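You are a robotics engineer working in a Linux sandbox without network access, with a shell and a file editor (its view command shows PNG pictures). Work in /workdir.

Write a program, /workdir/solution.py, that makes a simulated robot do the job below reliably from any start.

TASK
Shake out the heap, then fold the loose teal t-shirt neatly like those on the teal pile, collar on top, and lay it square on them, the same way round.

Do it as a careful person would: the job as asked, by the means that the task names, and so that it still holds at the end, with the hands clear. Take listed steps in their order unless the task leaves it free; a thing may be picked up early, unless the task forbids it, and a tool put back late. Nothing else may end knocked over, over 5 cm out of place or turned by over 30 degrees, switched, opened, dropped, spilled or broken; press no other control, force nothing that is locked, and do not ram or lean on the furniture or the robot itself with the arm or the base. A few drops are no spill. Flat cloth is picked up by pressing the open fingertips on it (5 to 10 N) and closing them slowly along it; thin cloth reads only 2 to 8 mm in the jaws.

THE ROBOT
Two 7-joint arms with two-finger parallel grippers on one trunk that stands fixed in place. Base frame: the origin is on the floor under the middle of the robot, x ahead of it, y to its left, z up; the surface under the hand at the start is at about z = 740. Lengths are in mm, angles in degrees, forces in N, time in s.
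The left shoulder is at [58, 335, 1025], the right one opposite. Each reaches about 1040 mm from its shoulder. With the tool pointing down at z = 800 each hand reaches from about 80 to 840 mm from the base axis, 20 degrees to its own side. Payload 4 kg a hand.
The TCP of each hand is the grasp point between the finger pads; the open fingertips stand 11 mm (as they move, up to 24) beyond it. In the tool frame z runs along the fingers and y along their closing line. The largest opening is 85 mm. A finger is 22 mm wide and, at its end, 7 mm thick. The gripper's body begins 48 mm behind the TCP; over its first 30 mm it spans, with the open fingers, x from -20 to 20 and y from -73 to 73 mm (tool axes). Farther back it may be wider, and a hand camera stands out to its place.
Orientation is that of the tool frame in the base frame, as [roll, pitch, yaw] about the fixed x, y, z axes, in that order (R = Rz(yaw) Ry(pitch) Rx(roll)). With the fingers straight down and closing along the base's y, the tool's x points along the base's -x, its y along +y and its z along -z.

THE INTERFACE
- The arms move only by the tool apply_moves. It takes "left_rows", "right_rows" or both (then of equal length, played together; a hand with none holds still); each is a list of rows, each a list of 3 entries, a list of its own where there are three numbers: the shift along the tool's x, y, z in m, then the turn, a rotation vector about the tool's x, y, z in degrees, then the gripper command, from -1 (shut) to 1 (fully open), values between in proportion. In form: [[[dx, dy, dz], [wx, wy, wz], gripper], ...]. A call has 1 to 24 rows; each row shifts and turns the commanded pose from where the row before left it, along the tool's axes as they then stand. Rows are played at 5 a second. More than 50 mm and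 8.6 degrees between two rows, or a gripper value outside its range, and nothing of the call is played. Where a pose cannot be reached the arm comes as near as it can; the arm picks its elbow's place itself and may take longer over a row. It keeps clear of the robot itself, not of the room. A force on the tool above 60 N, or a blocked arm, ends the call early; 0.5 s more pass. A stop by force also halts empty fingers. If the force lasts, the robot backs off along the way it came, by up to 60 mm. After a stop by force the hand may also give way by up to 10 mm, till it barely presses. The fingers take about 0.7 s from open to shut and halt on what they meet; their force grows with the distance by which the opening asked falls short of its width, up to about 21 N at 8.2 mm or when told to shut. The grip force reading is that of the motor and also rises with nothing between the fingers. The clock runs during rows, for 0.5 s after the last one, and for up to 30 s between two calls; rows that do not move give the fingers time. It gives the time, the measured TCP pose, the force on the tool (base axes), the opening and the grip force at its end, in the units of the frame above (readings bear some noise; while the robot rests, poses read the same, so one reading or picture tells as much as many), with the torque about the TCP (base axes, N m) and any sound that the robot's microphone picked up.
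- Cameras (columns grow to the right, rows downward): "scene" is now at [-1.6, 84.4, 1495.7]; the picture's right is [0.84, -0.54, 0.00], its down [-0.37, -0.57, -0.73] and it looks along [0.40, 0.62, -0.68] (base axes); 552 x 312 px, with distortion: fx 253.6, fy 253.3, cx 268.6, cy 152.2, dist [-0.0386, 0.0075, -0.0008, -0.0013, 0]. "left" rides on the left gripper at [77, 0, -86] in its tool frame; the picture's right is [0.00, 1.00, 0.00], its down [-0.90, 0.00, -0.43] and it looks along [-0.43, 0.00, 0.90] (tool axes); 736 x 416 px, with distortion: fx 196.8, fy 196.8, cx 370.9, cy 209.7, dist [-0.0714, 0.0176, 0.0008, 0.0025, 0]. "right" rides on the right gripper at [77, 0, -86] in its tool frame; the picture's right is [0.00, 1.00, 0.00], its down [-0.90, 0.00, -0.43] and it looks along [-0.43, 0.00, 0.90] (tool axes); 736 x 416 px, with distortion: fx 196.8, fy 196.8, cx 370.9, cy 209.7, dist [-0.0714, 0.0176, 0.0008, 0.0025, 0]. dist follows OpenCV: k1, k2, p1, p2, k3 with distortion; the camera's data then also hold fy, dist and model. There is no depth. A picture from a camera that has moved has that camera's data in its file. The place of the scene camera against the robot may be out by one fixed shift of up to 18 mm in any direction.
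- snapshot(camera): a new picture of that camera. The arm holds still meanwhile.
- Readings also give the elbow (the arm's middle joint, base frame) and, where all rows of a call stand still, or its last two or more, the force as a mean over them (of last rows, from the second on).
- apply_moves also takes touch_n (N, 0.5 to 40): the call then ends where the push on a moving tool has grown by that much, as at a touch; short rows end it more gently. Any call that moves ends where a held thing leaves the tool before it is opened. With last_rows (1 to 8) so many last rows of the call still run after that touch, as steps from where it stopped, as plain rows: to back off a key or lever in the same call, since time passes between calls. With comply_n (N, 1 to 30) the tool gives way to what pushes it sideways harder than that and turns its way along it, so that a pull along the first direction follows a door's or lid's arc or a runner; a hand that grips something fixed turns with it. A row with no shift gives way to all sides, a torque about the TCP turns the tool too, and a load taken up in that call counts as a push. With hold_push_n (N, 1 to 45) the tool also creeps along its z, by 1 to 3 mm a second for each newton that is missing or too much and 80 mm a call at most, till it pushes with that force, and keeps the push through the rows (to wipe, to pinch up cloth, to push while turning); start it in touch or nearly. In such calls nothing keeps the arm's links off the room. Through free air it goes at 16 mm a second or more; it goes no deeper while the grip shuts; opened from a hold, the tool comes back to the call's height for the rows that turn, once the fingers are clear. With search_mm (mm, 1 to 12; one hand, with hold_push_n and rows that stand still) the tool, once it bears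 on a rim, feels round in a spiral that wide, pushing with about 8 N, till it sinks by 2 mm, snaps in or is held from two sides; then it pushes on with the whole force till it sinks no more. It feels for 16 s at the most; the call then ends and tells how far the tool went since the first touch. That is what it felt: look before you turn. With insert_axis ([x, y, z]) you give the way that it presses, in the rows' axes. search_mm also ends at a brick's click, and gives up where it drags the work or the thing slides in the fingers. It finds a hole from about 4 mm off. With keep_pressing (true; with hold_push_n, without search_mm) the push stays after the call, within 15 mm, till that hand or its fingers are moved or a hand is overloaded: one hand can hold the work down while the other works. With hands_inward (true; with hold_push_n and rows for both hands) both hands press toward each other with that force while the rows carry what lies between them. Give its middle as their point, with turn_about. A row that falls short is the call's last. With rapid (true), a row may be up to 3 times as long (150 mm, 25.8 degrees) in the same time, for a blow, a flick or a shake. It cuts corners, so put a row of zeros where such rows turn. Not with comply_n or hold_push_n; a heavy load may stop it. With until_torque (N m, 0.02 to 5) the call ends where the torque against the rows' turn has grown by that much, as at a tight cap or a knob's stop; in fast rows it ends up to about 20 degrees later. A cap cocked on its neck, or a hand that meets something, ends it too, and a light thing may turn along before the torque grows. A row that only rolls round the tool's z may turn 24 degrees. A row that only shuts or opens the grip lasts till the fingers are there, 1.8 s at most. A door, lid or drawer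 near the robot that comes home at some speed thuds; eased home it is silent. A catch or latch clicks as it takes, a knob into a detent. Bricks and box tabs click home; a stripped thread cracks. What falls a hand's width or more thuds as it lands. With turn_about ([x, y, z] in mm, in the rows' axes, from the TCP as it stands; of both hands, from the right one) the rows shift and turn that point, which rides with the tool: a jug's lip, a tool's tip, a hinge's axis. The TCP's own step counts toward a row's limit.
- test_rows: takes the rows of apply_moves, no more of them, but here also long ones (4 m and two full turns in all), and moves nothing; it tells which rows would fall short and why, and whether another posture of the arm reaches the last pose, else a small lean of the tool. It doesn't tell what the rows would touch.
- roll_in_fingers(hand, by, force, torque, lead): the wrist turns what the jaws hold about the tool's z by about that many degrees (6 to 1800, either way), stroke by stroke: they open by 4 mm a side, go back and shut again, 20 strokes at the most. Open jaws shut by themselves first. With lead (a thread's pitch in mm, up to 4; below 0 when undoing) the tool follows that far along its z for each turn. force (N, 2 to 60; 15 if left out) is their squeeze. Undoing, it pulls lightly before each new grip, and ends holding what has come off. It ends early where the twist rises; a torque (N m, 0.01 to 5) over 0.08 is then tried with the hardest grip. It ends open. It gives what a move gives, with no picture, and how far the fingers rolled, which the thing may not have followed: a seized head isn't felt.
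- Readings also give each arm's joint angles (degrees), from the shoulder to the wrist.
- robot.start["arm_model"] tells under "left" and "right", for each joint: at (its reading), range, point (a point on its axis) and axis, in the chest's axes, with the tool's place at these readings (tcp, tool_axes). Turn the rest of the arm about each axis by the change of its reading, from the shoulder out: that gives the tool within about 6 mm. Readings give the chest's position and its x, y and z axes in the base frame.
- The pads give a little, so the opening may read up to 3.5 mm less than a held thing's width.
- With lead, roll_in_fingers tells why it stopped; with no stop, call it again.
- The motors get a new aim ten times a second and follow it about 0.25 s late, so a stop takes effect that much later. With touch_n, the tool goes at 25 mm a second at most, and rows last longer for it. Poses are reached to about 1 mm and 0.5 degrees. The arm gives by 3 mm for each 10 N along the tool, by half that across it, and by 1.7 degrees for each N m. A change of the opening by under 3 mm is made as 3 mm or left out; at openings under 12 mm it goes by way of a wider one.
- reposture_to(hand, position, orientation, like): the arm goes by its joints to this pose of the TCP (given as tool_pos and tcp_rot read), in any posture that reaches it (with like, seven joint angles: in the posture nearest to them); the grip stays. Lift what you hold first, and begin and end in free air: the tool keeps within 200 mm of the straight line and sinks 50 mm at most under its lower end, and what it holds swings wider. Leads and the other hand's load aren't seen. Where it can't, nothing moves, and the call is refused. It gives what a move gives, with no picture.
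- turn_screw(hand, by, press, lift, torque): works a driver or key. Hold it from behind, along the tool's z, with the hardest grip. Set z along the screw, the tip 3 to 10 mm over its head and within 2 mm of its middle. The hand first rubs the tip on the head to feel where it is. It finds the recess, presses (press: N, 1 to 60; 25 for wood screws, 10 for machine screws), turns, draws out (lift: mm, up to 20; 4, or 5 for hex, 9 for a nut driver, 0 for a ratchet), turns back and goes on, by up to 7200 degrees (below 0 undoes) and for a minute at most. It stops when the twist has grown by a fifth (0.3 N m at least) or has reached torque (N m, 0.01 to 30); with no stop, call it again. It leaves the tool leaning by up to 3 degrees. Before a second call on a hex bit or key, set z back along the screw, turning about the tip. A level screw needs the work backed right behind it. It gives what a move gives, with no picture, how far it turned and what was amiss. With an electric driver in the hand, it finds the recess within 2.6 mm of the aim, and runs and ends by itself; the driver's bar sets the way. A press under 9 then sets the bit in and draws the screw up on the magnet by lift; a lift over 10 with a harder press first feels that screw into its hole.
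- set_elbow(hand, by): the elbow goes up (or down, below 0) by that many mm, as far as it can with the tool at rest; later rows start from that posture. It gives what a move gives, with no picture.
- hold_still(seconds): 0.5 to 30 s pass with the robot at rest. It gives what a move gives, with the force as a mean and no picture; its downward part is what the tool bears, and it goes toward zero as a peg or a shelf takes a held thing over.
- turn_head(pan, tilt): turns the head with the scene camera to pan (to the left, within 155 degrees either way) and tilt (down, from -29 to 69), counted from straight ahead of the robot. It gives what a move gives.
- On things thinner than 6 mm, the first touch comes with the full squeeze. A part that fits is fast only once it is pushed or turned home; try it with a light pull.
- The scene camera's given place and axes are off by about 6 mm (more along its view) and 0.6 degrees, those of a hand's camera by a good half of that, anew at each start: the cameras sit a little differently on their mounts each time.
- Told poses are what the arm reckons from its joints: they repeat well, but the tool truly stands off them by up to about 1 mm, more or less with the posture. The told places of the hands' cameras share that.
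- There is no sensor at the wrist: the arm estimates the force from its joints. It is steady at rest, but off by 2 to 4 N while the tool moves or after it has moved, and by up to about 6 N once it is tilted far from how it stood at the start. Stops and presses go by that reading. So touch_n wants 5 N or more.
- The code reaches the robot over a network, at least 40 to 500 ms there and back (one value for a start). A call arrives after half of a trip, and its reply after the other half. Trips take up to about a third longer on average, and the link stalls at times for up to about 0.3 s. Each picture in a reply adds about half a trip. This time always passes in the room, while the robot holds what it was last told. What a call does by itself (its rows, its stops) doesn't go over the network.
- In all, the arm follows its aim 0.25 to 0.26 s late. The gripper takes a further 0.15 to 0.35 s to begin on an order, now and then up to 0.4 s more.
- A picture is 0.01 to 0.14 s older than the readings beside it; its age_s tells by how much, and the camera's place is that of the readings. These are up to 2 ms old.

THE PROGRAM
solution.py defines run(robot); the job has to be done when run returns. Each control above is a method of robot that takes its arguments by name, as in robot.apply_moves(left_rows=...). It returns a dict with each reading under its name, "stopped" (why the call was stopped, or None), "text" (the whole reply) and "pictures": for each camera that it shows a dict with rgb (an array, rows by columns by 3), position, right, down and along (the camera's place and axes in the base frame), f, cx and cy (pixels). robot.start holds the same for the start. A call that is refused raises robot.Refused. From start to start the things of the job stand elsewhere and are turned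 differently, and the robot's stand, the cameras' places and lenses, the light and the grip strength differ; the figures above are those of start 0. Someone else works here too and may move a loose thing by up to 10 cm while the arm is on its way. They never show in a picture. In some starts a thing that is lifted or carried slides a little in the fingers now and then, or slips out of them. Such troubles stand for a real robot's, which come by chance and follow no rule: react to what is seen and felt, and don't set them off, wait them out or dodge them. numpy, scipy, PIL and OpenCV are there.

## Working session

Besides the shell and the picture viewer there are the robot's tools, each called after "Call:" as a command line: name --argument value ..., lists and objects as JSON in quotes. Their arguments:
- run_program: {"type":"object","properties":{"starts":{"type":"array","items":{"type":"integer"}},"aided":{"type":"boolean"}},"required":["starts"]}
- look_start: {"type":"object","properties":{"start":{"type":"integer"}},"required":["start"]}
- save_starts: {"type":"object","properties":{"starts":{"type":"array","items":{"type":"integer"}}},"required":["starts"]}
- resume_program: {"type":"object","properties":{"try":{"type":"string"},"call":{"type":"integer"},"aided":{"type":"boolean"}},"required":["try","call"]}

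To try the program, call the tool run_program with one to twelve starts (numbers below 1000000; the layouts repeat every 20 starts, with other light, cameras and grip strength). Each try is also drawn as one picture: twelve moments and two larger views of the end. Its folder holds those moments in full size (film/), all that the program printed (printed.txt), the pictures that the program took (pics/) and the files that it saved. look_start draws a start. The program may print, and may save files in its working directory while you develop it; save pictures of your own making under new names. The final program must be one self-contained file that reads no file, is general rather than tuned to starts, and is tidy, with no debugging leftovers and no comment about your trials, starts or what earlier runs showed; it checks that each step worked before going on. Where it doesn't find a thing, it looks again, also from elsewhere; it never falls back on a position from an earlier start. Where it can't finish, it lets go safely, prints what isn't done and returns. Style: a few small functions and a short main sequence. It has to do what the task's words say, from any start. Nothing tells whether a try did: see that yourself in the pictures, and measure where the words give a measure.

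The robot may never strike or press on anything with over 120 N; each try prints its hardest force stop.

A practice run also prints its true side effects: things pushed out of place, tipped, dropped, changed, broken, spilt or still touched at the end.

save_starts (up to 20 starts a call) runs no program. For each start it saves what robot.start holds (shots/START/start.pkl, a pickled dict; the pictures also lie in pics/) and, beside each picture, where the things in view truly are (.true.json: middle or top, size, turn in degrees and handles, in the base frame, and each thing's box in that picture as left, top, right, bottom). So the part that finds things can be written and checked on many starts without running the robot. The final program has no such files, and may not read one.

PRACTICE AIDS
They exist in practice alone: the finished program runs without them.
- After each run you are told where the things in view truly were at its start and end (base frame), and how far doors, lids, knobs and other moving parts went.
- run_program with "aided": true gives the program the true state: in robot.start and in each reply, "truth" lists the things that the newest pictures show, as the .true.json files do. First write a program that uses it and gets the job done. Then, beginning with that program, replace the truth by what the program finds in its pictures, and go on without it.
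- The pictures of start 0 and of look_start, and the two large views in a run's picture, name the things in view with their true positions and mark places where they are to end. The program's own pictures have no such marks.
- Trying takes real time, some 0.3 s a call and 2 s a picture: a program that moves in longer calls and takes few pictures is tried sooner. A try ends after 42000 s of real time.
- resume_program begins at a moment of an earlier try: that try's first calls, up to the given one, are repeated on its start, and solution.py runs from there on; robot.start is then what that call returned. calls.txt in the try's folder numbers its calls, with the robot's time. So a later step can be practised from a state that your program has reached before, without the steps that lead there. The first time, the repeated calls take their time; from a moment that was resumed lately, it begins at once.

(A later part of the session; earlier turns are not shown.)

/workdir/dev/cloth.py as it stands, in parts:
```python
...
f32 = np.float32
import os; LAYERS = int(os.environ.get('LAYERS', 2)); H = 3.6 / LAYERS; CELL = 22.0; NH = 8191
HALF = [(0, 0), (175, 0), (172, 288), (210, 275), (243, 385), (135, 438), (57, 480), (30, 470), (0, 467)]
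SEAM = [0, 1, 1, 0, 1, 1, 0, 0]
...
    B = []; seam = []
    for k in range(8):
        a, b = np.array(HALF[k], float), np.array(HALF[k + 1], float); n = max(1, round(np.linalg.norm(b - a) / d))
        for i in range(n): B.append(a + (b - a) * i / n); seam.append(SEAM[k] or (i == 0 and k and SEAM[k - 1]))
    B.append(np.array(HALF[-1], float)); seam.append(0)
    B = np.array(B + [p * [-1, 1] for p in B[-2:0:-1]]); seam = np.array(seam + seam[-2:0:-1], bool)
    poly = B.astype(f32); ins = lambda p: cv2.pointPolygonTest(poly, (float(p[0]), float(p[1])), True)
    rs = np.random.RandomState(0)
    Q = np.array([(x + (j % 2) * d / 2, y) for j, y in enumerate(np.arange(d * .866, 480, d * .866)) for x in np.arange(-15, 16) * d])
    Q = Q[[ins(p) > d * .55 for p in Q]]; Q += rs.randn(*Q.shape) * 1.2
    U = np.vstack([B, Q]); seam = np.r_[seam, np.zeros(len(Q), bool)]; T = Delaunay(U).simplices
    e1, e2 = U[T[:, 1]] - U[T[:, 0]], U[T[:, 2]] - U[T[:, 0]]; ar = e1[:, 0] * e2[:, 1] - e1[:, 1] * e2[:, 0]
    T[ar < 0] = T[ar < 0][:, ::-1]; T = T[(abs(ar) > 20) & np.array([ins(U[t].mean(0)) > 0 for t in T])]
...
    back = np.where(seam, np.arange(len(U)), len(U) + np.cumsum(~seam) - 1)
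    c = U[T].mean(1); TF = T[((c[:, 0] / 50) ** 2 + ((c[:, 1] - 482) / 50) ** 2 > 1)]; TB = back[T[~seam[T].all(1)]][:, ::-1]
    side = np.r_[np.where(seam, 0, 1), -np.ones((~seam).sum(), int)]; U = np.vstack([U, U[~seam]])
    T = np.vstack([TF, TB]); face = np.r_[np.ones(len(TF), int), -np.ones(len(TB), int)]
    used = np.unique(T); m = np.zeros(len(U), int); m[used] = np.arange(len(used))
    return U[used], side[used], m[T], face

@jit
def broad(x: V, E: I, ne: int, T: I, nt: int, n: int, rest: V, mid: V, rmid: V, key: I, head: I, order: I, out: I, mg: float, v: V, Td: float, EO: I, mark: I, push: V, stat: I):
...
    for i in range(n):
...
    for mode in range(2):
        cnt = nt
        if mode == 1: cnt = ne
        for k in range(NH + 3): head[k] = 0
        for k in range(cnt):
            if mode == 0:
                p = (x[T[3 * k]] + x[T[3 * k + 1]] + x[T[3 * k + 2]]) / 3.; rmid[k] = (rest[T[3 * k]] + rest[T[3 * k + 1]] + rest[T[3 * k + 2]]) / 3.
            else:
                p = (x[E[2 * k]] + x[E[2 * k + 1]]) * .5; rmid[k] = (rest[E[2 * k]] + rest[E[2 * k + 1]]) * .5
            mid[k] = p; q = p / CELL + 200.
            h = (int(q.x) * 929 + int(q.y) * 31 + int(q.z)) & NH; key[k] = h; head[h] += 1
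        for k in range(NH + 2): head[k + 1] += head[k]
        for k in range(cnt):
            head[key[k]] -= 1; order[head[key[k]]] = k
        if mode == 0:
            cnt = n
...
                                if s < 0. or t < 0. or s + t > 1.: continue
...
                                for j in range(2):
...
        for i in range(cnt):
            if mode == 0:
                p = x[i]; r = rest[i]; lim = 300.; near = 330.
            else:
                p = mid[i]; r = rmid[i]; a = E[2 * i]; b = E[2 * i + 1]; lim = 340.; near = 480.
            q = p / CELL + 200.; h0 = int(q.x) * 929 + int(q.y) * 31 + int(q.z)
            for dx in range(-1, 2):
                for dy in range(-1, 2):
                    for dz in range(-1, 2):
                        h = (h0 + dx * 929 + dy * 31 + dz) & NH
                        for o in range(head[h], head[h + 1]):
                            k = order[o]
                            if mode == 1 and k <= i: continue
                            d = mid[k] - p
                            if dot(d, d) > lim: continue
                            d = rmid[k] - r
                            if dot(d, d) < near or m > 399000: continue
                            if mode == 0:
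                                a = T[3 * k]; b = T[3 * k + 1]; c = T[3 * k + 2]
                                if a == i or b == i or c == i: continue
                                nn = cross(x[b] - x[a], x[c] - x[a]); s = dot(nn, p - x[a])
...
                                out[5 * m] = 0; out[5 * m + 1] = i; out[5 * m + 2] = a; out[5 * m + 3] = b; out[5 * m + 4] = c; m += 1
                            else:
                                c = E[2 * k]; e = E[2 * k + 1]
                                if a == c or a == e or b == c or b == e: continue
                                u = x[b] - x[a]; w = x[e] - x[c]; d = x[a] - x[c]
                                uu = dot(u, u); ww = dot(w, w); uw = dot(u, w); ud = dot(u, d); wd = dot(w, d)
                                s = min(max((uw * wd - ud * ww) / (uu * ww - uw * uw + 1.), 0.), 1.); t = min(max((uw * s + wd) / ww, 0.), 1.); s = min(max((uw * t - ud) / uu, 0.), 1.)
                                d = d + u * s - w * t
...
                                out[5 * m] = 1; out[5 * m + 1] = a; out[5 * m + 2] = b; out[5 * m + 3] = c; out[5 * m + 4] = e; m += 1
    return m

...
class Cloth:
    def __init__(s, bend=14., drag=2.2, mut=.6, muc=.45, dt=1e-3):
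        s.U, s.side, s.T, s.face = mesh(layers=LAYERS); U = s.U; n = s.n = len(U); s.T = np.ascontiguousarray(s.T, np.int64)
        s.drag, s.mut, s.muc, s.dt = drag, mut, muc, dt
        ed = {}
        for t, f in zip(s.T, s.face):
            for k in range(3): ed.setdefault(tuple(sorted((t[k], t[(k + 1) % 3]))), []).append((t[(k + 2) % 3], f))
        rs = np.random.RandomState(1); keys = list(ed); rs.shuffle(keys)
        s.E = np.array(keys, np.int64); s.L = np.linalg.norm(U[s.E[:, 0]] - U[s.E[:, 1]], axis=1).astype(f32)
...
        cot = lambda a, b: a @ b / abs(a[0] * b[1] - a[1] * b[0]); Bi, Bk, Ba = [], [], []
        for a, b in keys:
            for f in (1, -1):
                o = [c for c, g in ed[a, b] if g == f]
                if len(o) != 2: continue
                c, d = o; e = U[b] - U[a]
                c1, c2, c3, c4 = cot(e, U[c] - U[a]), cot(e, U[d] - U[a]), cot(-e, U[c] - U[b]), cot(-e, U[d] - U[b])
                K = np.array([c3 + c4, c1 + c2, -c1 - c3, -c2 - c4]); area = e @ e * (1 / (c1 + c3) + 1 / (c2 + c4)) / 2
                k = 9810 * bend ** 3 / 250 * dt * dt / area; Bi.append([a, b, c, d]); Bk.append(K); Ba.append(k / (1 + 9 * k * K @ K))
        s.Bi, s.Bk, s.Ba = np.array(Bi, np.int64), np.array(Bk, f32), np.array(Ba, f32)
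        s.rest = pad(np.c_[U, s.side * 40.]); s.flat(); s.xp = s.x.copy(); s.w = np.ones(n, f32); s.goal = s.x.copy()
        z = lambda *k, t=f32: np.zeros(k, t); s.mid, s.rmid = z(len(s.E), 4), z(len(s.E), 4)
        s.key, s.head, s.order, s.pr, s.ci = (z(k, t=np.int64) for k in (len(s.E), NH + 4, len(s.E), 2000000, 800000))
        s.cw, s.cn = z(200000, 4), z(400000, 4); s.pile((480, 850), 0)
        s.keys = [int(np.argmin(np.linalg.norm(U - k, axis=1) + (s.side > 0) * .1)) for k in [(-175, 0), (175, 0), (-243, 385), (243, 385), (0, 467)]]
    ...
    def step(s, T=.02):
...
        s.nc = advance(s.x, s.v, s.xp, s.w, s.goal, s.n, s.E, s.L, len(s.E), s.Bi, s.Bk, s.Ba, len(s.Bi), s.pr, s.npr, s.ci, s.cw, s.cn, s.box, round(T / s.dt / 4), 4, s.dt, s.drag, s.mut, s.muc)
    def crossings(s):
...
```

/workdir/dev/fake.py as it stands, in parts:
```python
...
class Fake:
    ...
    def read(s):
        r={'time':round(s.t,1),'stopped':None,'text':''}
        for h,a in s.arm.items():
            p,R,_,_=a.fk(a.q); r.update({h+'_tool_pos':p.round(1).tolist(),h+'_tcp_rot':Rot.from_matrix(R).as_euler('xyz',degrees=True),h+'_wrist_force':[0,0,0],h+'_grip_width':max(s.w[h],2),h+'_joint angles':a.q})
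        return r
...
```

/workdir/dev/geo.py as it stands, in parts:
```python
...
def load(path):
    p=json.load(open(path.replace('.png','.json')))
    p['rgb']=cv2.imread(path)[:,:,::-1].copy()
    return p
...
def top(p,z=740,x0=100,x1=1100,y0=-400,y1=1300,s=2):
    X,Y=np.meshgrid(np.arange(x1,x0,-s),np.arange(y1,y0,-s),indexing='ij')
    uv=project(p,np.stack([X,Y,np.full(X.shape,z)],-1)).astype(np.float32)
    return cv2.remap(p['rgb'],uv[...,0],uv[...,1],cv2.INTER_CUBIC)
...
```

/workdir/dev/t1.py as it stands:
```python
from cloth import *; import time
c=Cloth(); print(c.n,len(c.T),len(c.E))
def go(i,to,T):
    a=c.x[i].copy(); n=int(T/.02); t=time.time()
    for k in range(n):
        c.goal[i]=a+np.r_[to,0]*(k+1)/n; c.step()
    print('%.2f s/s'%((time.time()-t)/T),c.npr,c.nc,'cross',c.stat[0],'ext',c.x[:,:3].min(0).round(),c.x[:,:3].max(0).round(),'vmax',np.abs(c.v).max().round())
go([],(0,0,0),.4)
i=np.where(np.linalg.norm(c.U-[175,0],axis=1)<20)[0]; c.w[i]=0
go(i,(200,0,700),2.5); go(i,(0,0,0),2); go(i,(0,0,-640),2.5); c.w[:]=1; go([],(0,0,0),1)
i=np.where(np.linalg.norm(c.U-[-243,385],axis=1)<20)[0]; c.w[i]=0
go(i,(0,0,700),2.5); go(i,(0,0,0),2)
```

View /tmp/a.jpg

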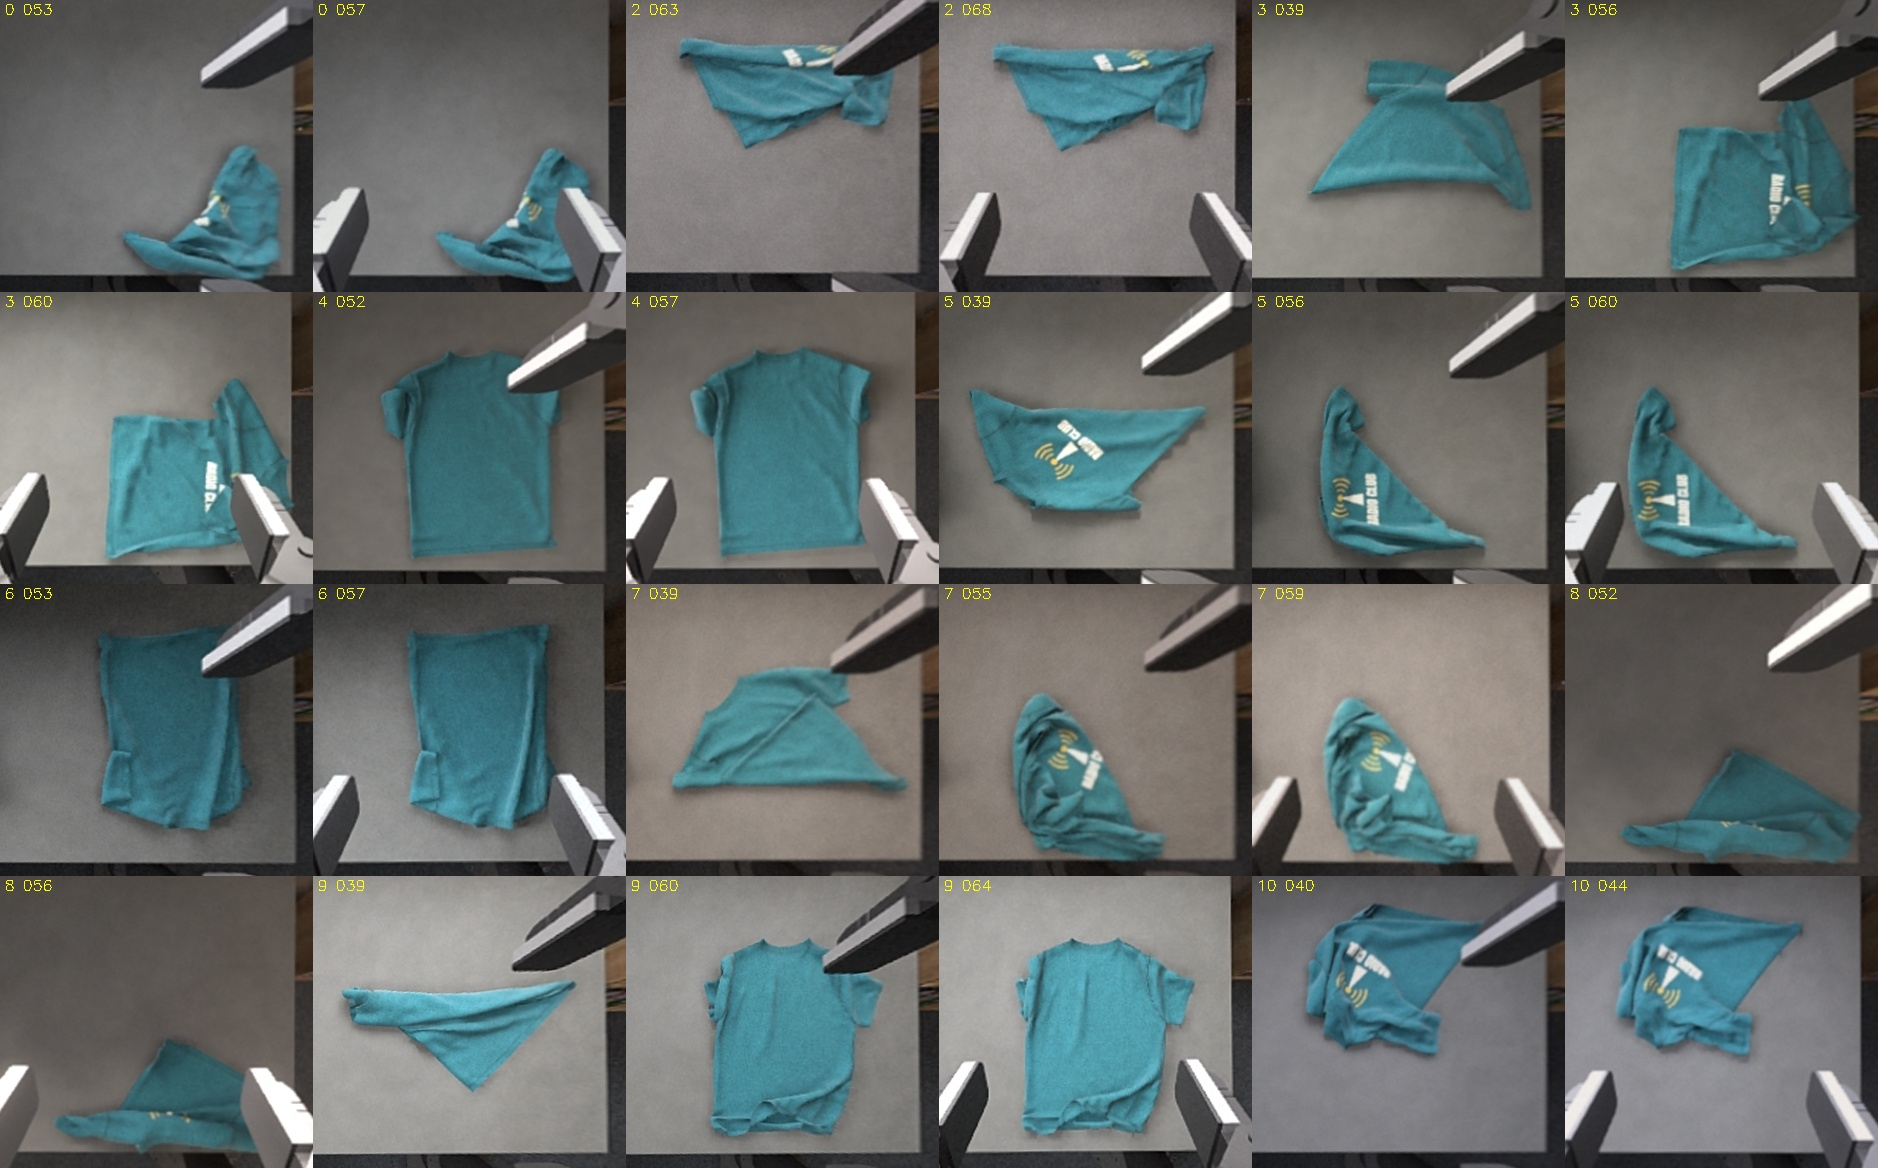

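```bash
cd /workdir/dev; python - <<'E'
s=open('cloth.py').read()
s=s.replace("out: I, mg: float):\n    m = 0\n","out: I, mg: float, v: V, Td: float, EO: I, mark: I, push: V, stat: I):\n    m = 0; stat[0] = 0\n    for i in range(n):\n        mark[i] -= 1; push[i] = 0.\n")
s=s.replace("        if mode == 0: cnt = n\n","""        if mode == 0:
            cnt = n
            for i in range(ne):
                a = E[2 * i]; b = E[2 * i + 1]; p = (x[a] + x[b]) * .5; u = x[b] - x[a]
                q = p / CELL + 199.5; h0 = int(q.x) * 929 + int(q.y) * 31 + int(q.z)
                for dx in range(2):
                    for dy in range(2):
                        h = h0 + dx * 929 + dy * 31
                        for dz in range(2):
                            for o in range(head[(h + dz) & NH], head[((h + dz) & NH) + 1]):
                                k = order[o]; d = mid[k] - p
                                if dot(d, d) > 260.: continue
                                c = T[3 * k]; e = T[3 * k + 1]; g = T[3 * k + 2]
                                e1 = x[e] - x[c]; e2 = x[g] - x[c]; nn = cross(e1, e2); s = dot(nn, x[a] - x[c]); t = dot(nn, x[b] - x[c])
                                if s * t > -1.: continue
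                                if a == c or a == e or a == g or b == c or b == e or b == g: continue
                                fr = s / (s - t); d = x[a] + u * fr - x[c]; uu = dot(nn, nn)
                                s = dot(cross(d, e2), nn) / uu; t = dot(cross(e1, d), nn) / uu
                                if s < 0. or t < 0. or s + t > 1.: continue
                                stat[0] += 1; mark[a] = 2; mark[b] = 2; mark[c] = 2; mark[e] = 2; mark[g] = 2
                                nn = nn / sqrt(uu); G = nn * 0.
                                for j in range(2):
                                    if EO[2 * i + j] < 0: continue
                                    w = x[EO[2 * i + j]] - x[a]; M = cross(u, w); R = cross(nn, M); R = R / sqrt(dot(R, R) + 1e-6)
                                    if dot(R, cross(M, u)) < 0.: R = -R
                                    G += R - nn * (dot(u, R) / dot(u, nn))
                                G = G / sqrt(dot(G, G) + 1.)
                                push[a] += G * (1. - fr); push[b] += G * fr; push[c] -= G * (1. - s - t); push[e] -= G * s; push[g] -= G * t
""")
s=s.replace("if s * s > mg * mg * dot(nn, nn): continue","""t = mg * sqrt(dot(nn, nn)); uu = dot(nn, v[i] - (v[a] + v[b] + v[c]) / 3.) * Td
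                                if min(s, s + uu) > t or max(s, s + uu) < -t: continue
                                if mark[i] > 0 and (mark[a] > 0 or mark[b] > 0 or mark[c] > 0): continue""")
s=s.replace("if dot(d, d) > mg * mg: continue","""t = sqrt(dot(d, d) + 1e-9)
                                if t + min(dot(d, v[a] + v[b] - v[c] - v[e]) * .5 * Td / t, 0.) > mg: continue
                                if (mark[a] > 0 or mark[b] > 0) and (mark[c] > 0 or mark[e] > 0): continue""")
s=s.replace("lim = (11. + mg) * (11. + mg)","lim = 300.").replace("lim = (17. + mg * .6) * (17. + mg * .6)","lim = 340.")
s=s.replace("def mesh(d=17.):","def mesh(d=17., layers=2):").replace("    back = np.where(seam,","    if layers == 1: return U, np.zeros(len(U), int), T, np.ones(len(T), int)\n    back = np.where(seam,")
s=s.replace("dt=1e-3):\n        s.U, s.side, s.T, s.face = mesh()","dt=1e-3):\n        s.U, s.side, s.T, s.face = mesh(layers=LAYERS)")
s=s.replace("H = 1.7; CELL = 26.0","import os; LAYERS = int(os.environ.get('LAYERS', 2)); H = 3.6 / LAYERS; CELL = 22.0")
s=s.replace("        cot = lambda","        s.EO = np.array([([c for c, g in ed[k]] + [-1])[:2] for k in keys], np.int64); s.mark = np.zeros(n, np.int64); s.push = np.zeros((n, 4), f32); s.stat = np.zeros(2, np.int64)\n        cot = lambda")
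a=s.index("        rel = np.abs"); b=s.index("        s.nc = advance")
s=s[:a]+"""        s.npr = broad(s.x, s.E, len(s.E), s.T, len(s.T), s.n, s.rest, s.mid, s.rmid, s.key, s.head, s.order, s.pr, H + 2.2, s.v, T * 1.3, s.EO, s.mark, s.push, s.stat)
        if s.stat[0]: s.x += s.push * (s.w * .5 / np.maximum(1, np.linalg.norm(s.push, axis=1)))[:, None]
"""+s[b:]
open('cloth.py','w').write(s)
E
sed -i "s/'cross',c.crossings()/'cross',c.stat[0]/" t1.py; python t1.py; LAYERS=1 python t1.py
```

```text
1390 2692 4084
2.49 s/s 28475 23726 cross 0 ext [300. -33. 741.] [780. 453. 743.] vmax 0.0
1.55 s/s 17376 5756 cross 4 ext [409. 317. 874.] [ 613.  443. 1443.] vmax 301.0
1.26 s/s 18420 6360 cross 4 ext [417. 297. 876.] [ 611.  440. 1443.] vmax 35.0
1.94 s/s 39 11 cross 22723 ext [422. 285. 741.] [628. 474. 803.] vmax 333.0
4.08 s/s 18 4 cross 24476 ext [419. 281. 741.] [628. 475. 770.] vmax 322.0
2.21 s/s 407 114 cross 3349 ext [442. 310. 886.] [ 532.  441. 1444.] vmax 395.0
1.21 s/s 467 114 cross 3490 ext [443. 308. 887.] [ 533.  438. 1444.] vmax 38.0
732 1358 2089
0.23 s/s 0 0 cross 0 ext [300. -33. 741.] [780. 453. 741.] vmax 0.0
0.27 s/s 1748 454 cross 0 ext [434. 302. 874.] [ 603.  455. 1441.] vmax 368.0
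0.28 s/s 1248 296 cross 0 ext [429. 313. 875.] [ 596.  440. 1441.] vmax 30.0
0.48 s/s 5127 835 cross 2597 ext [417. 294. 741.] [604. 454. 804.] vmax 276.0
1.05 s/s 4135 703 cross 4105 ext [416. 295. 741.] [607. 486. 788.] vmax 316.0
0.71 s/s 773 99 cross 527 ext [481. 299. 908.] [ 599.  401. 1449.] vmax 299.0
0.46 s/s 620 74 cross 539 ext [484. 290. 910.] [ 597.  391. 1449.] vmax 23.0
```

```bash
cd /workdir/dev; python - <<'E'
s=open('cloth.py').read()
s=s.replace("if mark[i] > 0 and (mark[a] > 0 or mark[b] > 0 or mark[c] > 0): continue","if mark[i] > 0 and mark[a] > 0 and mark[b] > 0 and mark[c] > 0 and p.z > ZF: continue")
s=s.replace("if (mark[a] > 0 or mark[b] > 0) and (mark[c] > 0 or mark[e] > 0): continue","if mark[a] > 0 and mark[b] > 0 and mark[c] > 0 and mark[e] > 0 and p.z > ZF: continue")
s=s.replace("CELL = 22.0","CELL = 22.0; ZF = float(os.environ.get('ZF', 850)); PUSH = float(os.environ.get('PUSH', .5))").replace("s.w * .5 /","s.w * PUSH /")
open('cloth.py','w').write(s)
E
(ZF=5000 PUSH=0 LAYERS=1 python t1.py;  LAYERS=1 python t1.py; PUSH=1.5 LAYERS=1 python t1.py) > /tmp/o1 & python t1.py; wait; cat /tmp/o1
```

```text
1390 2692 4084
2.54 s/s 28475 23726 cross 0 ext [300. -33. 741.] [780. 453. 743.] vmax 0.0
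1.57 s/s 17367 5712 cross 4 ext [409. 316. 874.] [ 613.  443. 1443.] vmax 301.0
1.30 s/s 18976 6564 cross 4 ext [417. 299. 876.] [ 611.  439. 1443.] vmax 23.0
1.58 s/s 27544 4875 cross 37 ext [351. 271. 741.] [635. 464. 833.] vmax 394.0
2.03 s/s 21570 4234 cross 22 ext [341. 272. 741.] [636. 509. 817.] vmax 54.0
1.40 s/s 7069 1311 cross 694 ext [ 399.  307. 1084.] [ 569.  448. 1457.] vmax 327.0
1.22 s/s 7810 1371 cross 609 ext [ 401.  308. 1084.] [ 565.  449. 1457.] vmax 44.0
732 1358 2089
0.29 s/s 0 0 cross 0 ext [300. -33. 741.] [780. 453. 741.] vmax 0.0
0.32 s/s 1748 454 cross 0 ext [434. 302. 874.] [ 603.  455. 1441.] vmax 368.0
0.33 s/s 1248 296 cross 0 ext [429. 313. 875.] [ 596.  440. 1441.] vmax 30.0
0.53 s/s 10460 1647 cross 9 ext [407. 294. 741.] [603. 453. 826.] vmax 380.0
0.79 s/s 8438 1418 cross 9 ext [403. 295. 741.] [630. 452. 829.] vmax 93.0
0.49 s/s 244 45 cross 8 ext [463. 232. 874.] [ 598.  424. 1441.] vmax 340.0
0.30 s/s 670 124 cross 6 ext [461. 251. 873.] [ 626.  416. 1441.] vmax 27.0
732 1358 2089
0.28 s/s 0 0 cross 0 ext [300. -33. 741.] [780. 453. 741.] vmax 0.0
0.31 s/s 1748 454 cross 0 ext [434. 302. 874.] [ 603.  455. 1441.] vmax 368.0
0.33 s/s 1248 296 cross 0 ext [429. 313. 875.] [ 596.  440. 1441.] vmax 30.0
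0.52 s/s 11449 1904 cross 12 ext [404. 297. 741.] [602. 452. 837.] vmax 476.0
0.84 s/s 10366 1801 cross 12 ext [403. 297. 741.] [602. 452. 840.] vmax 87.0
0.51 s/s 1048 221 cross 0 ext [466. 256. 902.] [ 624.  437. 1450.] vmax 299.0
0.34 s/s 985 195 cross 0 ext [478. 262. 902.] [ 630.  416. 1449.] vmax 14.0
732 1358 2089
0.27 s/s 0 0 cross 0 ext [300. -33. 741.] [780. 453. 741.] vmax 0.0
0.32 s/s 1748 454 cross 0 ext [434. 302. 874.] [ 603.  455. 1441.] vmax 368.0
0.33 s/s 1248 296 cross 0 ext [429. 313. 875.] [ 596.  440. 1441.] vmax 30.0
0.51 s/s 10708 1943 cross 11 ext [404. 278. 741.] [603. 451. 823.] vmax 278.0
0.74 s/s 7058 1230 cross 10 ext [379. 168. 741.] [603. 455. 804.] vmax 437.0
0.49 s/s 2688 623 cross 0 ext [473. 284. 903.] [ 620.  409. 1449.] vmax 303.0
0.36 s/s 1786 384 cross 0 ext [465. 265. 873.] [ 614.  402. 1441.] vmax 26.0
```

```bash
cd /workdir
grep -h "half" runs/007_start*/log.txt | awk '{printf "%d:%.1f ", $2*2, $4} END {print ""}'; python - <<'E'
import pickle
s=pickle.load(open('/workdir/shots/0/start.pkl','rb'))
print([k for k in s]); print({k:v for k,v in s['pictures']['left'].items() if k!='rgb'}); print(s['arm_model']['left']['range'])
E
grep -A3 "hold_push\|^apply 5 " runs/007_start9/log.txt | cut -c1-250 | tail -12
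```

```text
303:-0.5 323:1.7 343:4.6 363:7.9 300:4.8 320:4.0 340:5.1 360:10.2 466:0.1 486:0.3 506:-0.9 526:2.3 497:0.7 517:0.3 537:1.0 557:2.0 310:1.1 330:3.8 350:7.3 313:-1.6 333:-0.1 353:2.0 373:1.6 512:1.3 532:2.2 552:3.0 572:1.5 310:1.9 330:8.3 276:-0.5 296:0.6 316:-0.1 336:5.1 489:-1.3 509:-1.8 529:-0.8 549:2.9 310:9.0 475:-0.6 495:-0.9 515:0.0 535:1.9 506:1.5 526:4.1 546:2.9 566:3.0 310:1.8 330:3.4 350:5.9 370:10.9 
['stopped', 'text', 'time', 'left_tool_pos', 'left_tcp_rot', 'left_wrist_force', 'left_torque', 'left_grip_width', 'left_grasp_force', 'left_joint angles', 'left_elbow', 'right_tool_pos', 'right_tcp_rot', 'right_wrist_force', 'right_torque', 'right_grip_width', 'right_grasp_force', 'right_joint angles', 'right_elbow', 'chest position', 'chest axes', 'head pan, tilt', 'pictures', 'arm_model']
{'position': array([ 390.7,  608.7, 1166.6]), 'right': array([ 0.e+00,  1.e+00, -4.e-04]), 'down': array([9.030e-01, 2.000e-04, 4.296e-01]), 'along': array([ 4.296e-01, -3.000e-04, -9.030e-01]), 'f': 196.8, 'cx': 370.9, 'cy': 209.7, 'fy': 196.8, 'dist': array([-0.0714,  0.0176,  0.0008,  0.0025,  0.    ]), 'model': 'radial', 'age_s': 0.044}
[[-175.0, 175.0], [-126.0, 126.0], [-175.0, 175.0], [2.0, 145.0], [-175.0, 175.0], [-117.0, 117.0], [-175.0, 175.0]]
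apply 5 real 140 dt 3.5 t 25.4 | R 543 159 1159 err 1 F 1 0 0 w 2.4 q 45 35 37 66 -76 78 -92 
apply 5 real 118 dt 2.6 t 28.0 | L 559 312 1229 err 1 F 1 0 -2 w 5.1 q 7 2 10 82 -9 63 -85 | R 560 28 1229 err 1 F 0 0 0 w 2.4 q 75 25 64 62 -26 70 -110 
apply 1 real 55 dt 1.6 t 29.6 | L 561 312 1230 err 1 F 0 1 -1 w 85.1 q 7 2 10 81 -9 63 -85 
apply 8 real 98 dt 3.1 t 32.7 | L 559 341 1001 err 2 F 0 -2 -1 w 85.1 q -23 43 9 76 -51 97 -48 | R 559 91 1489 err 1 F 2 1 0 w 2.4 q 82 12 62 60 -36 42 -109 
apply 7 real 108 dt 3.4 t 36.1 | R 560 90 1491 err 1 F 3 2 -1 w 2.4 q 82 12 62 59 -35 42 -110 
--
apply 5 real 256 dt 7.6 t 80.4 | L 440 215 766 err 3 F 3 -1 6 w 3.5 q 24 38 10 117 -16 26 -91 | R 658 -7 766 err 2 F -4 -1 5 w 2.9 q 40 59 26 69 -31 45 -98 
apply 2 real 69 dt 2.3 t 82.7 | L 439 216 913 err 4 F 2 -1 0 w 3.5 q 28 21 15 108 -7 52 -99 | R 659 -7 914 err 2 F -1 1 -1 w 2.9 q 41 49 30 60 -26 63 -103 
apply 7 real 73 dt 3.0 t 85.7 | L 560 354 1310 err 1 F 2 -1 -1 w 3.5 q 14 0 26 73 -15 69 -77 | R 561 46 1309 err 2 F 1 1 0 w 2.9 q 64 20 39 50 -9 72 -122 
snaps 0 real 8 dt  t None 
```

```bash
cd /workdir; cat > /tmp/m.py <<'E'
import sys,glob; sys.path.insert(0,'/workdir/dev')
from geo import *
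T=[]
p=load('/workdir/runs/007_start5/pics/039_left.png'); T.append(top(p,742,300,900,-80,520,1))
p=load('/workdir/shots/0/pics/000_left.png'); T.append(top(p,781,330,630,700,1000,.5))
p=load('/workdir/runs/007_start9/pics/064_left.png'); T.append(top(p,742,260,860,-100,500,1))
cv2.imwrite('/tmp/a.jpg',np.hstack(T)[:,:,::-1])
E
python /tmp/m.py
```

```text
(no output)
```

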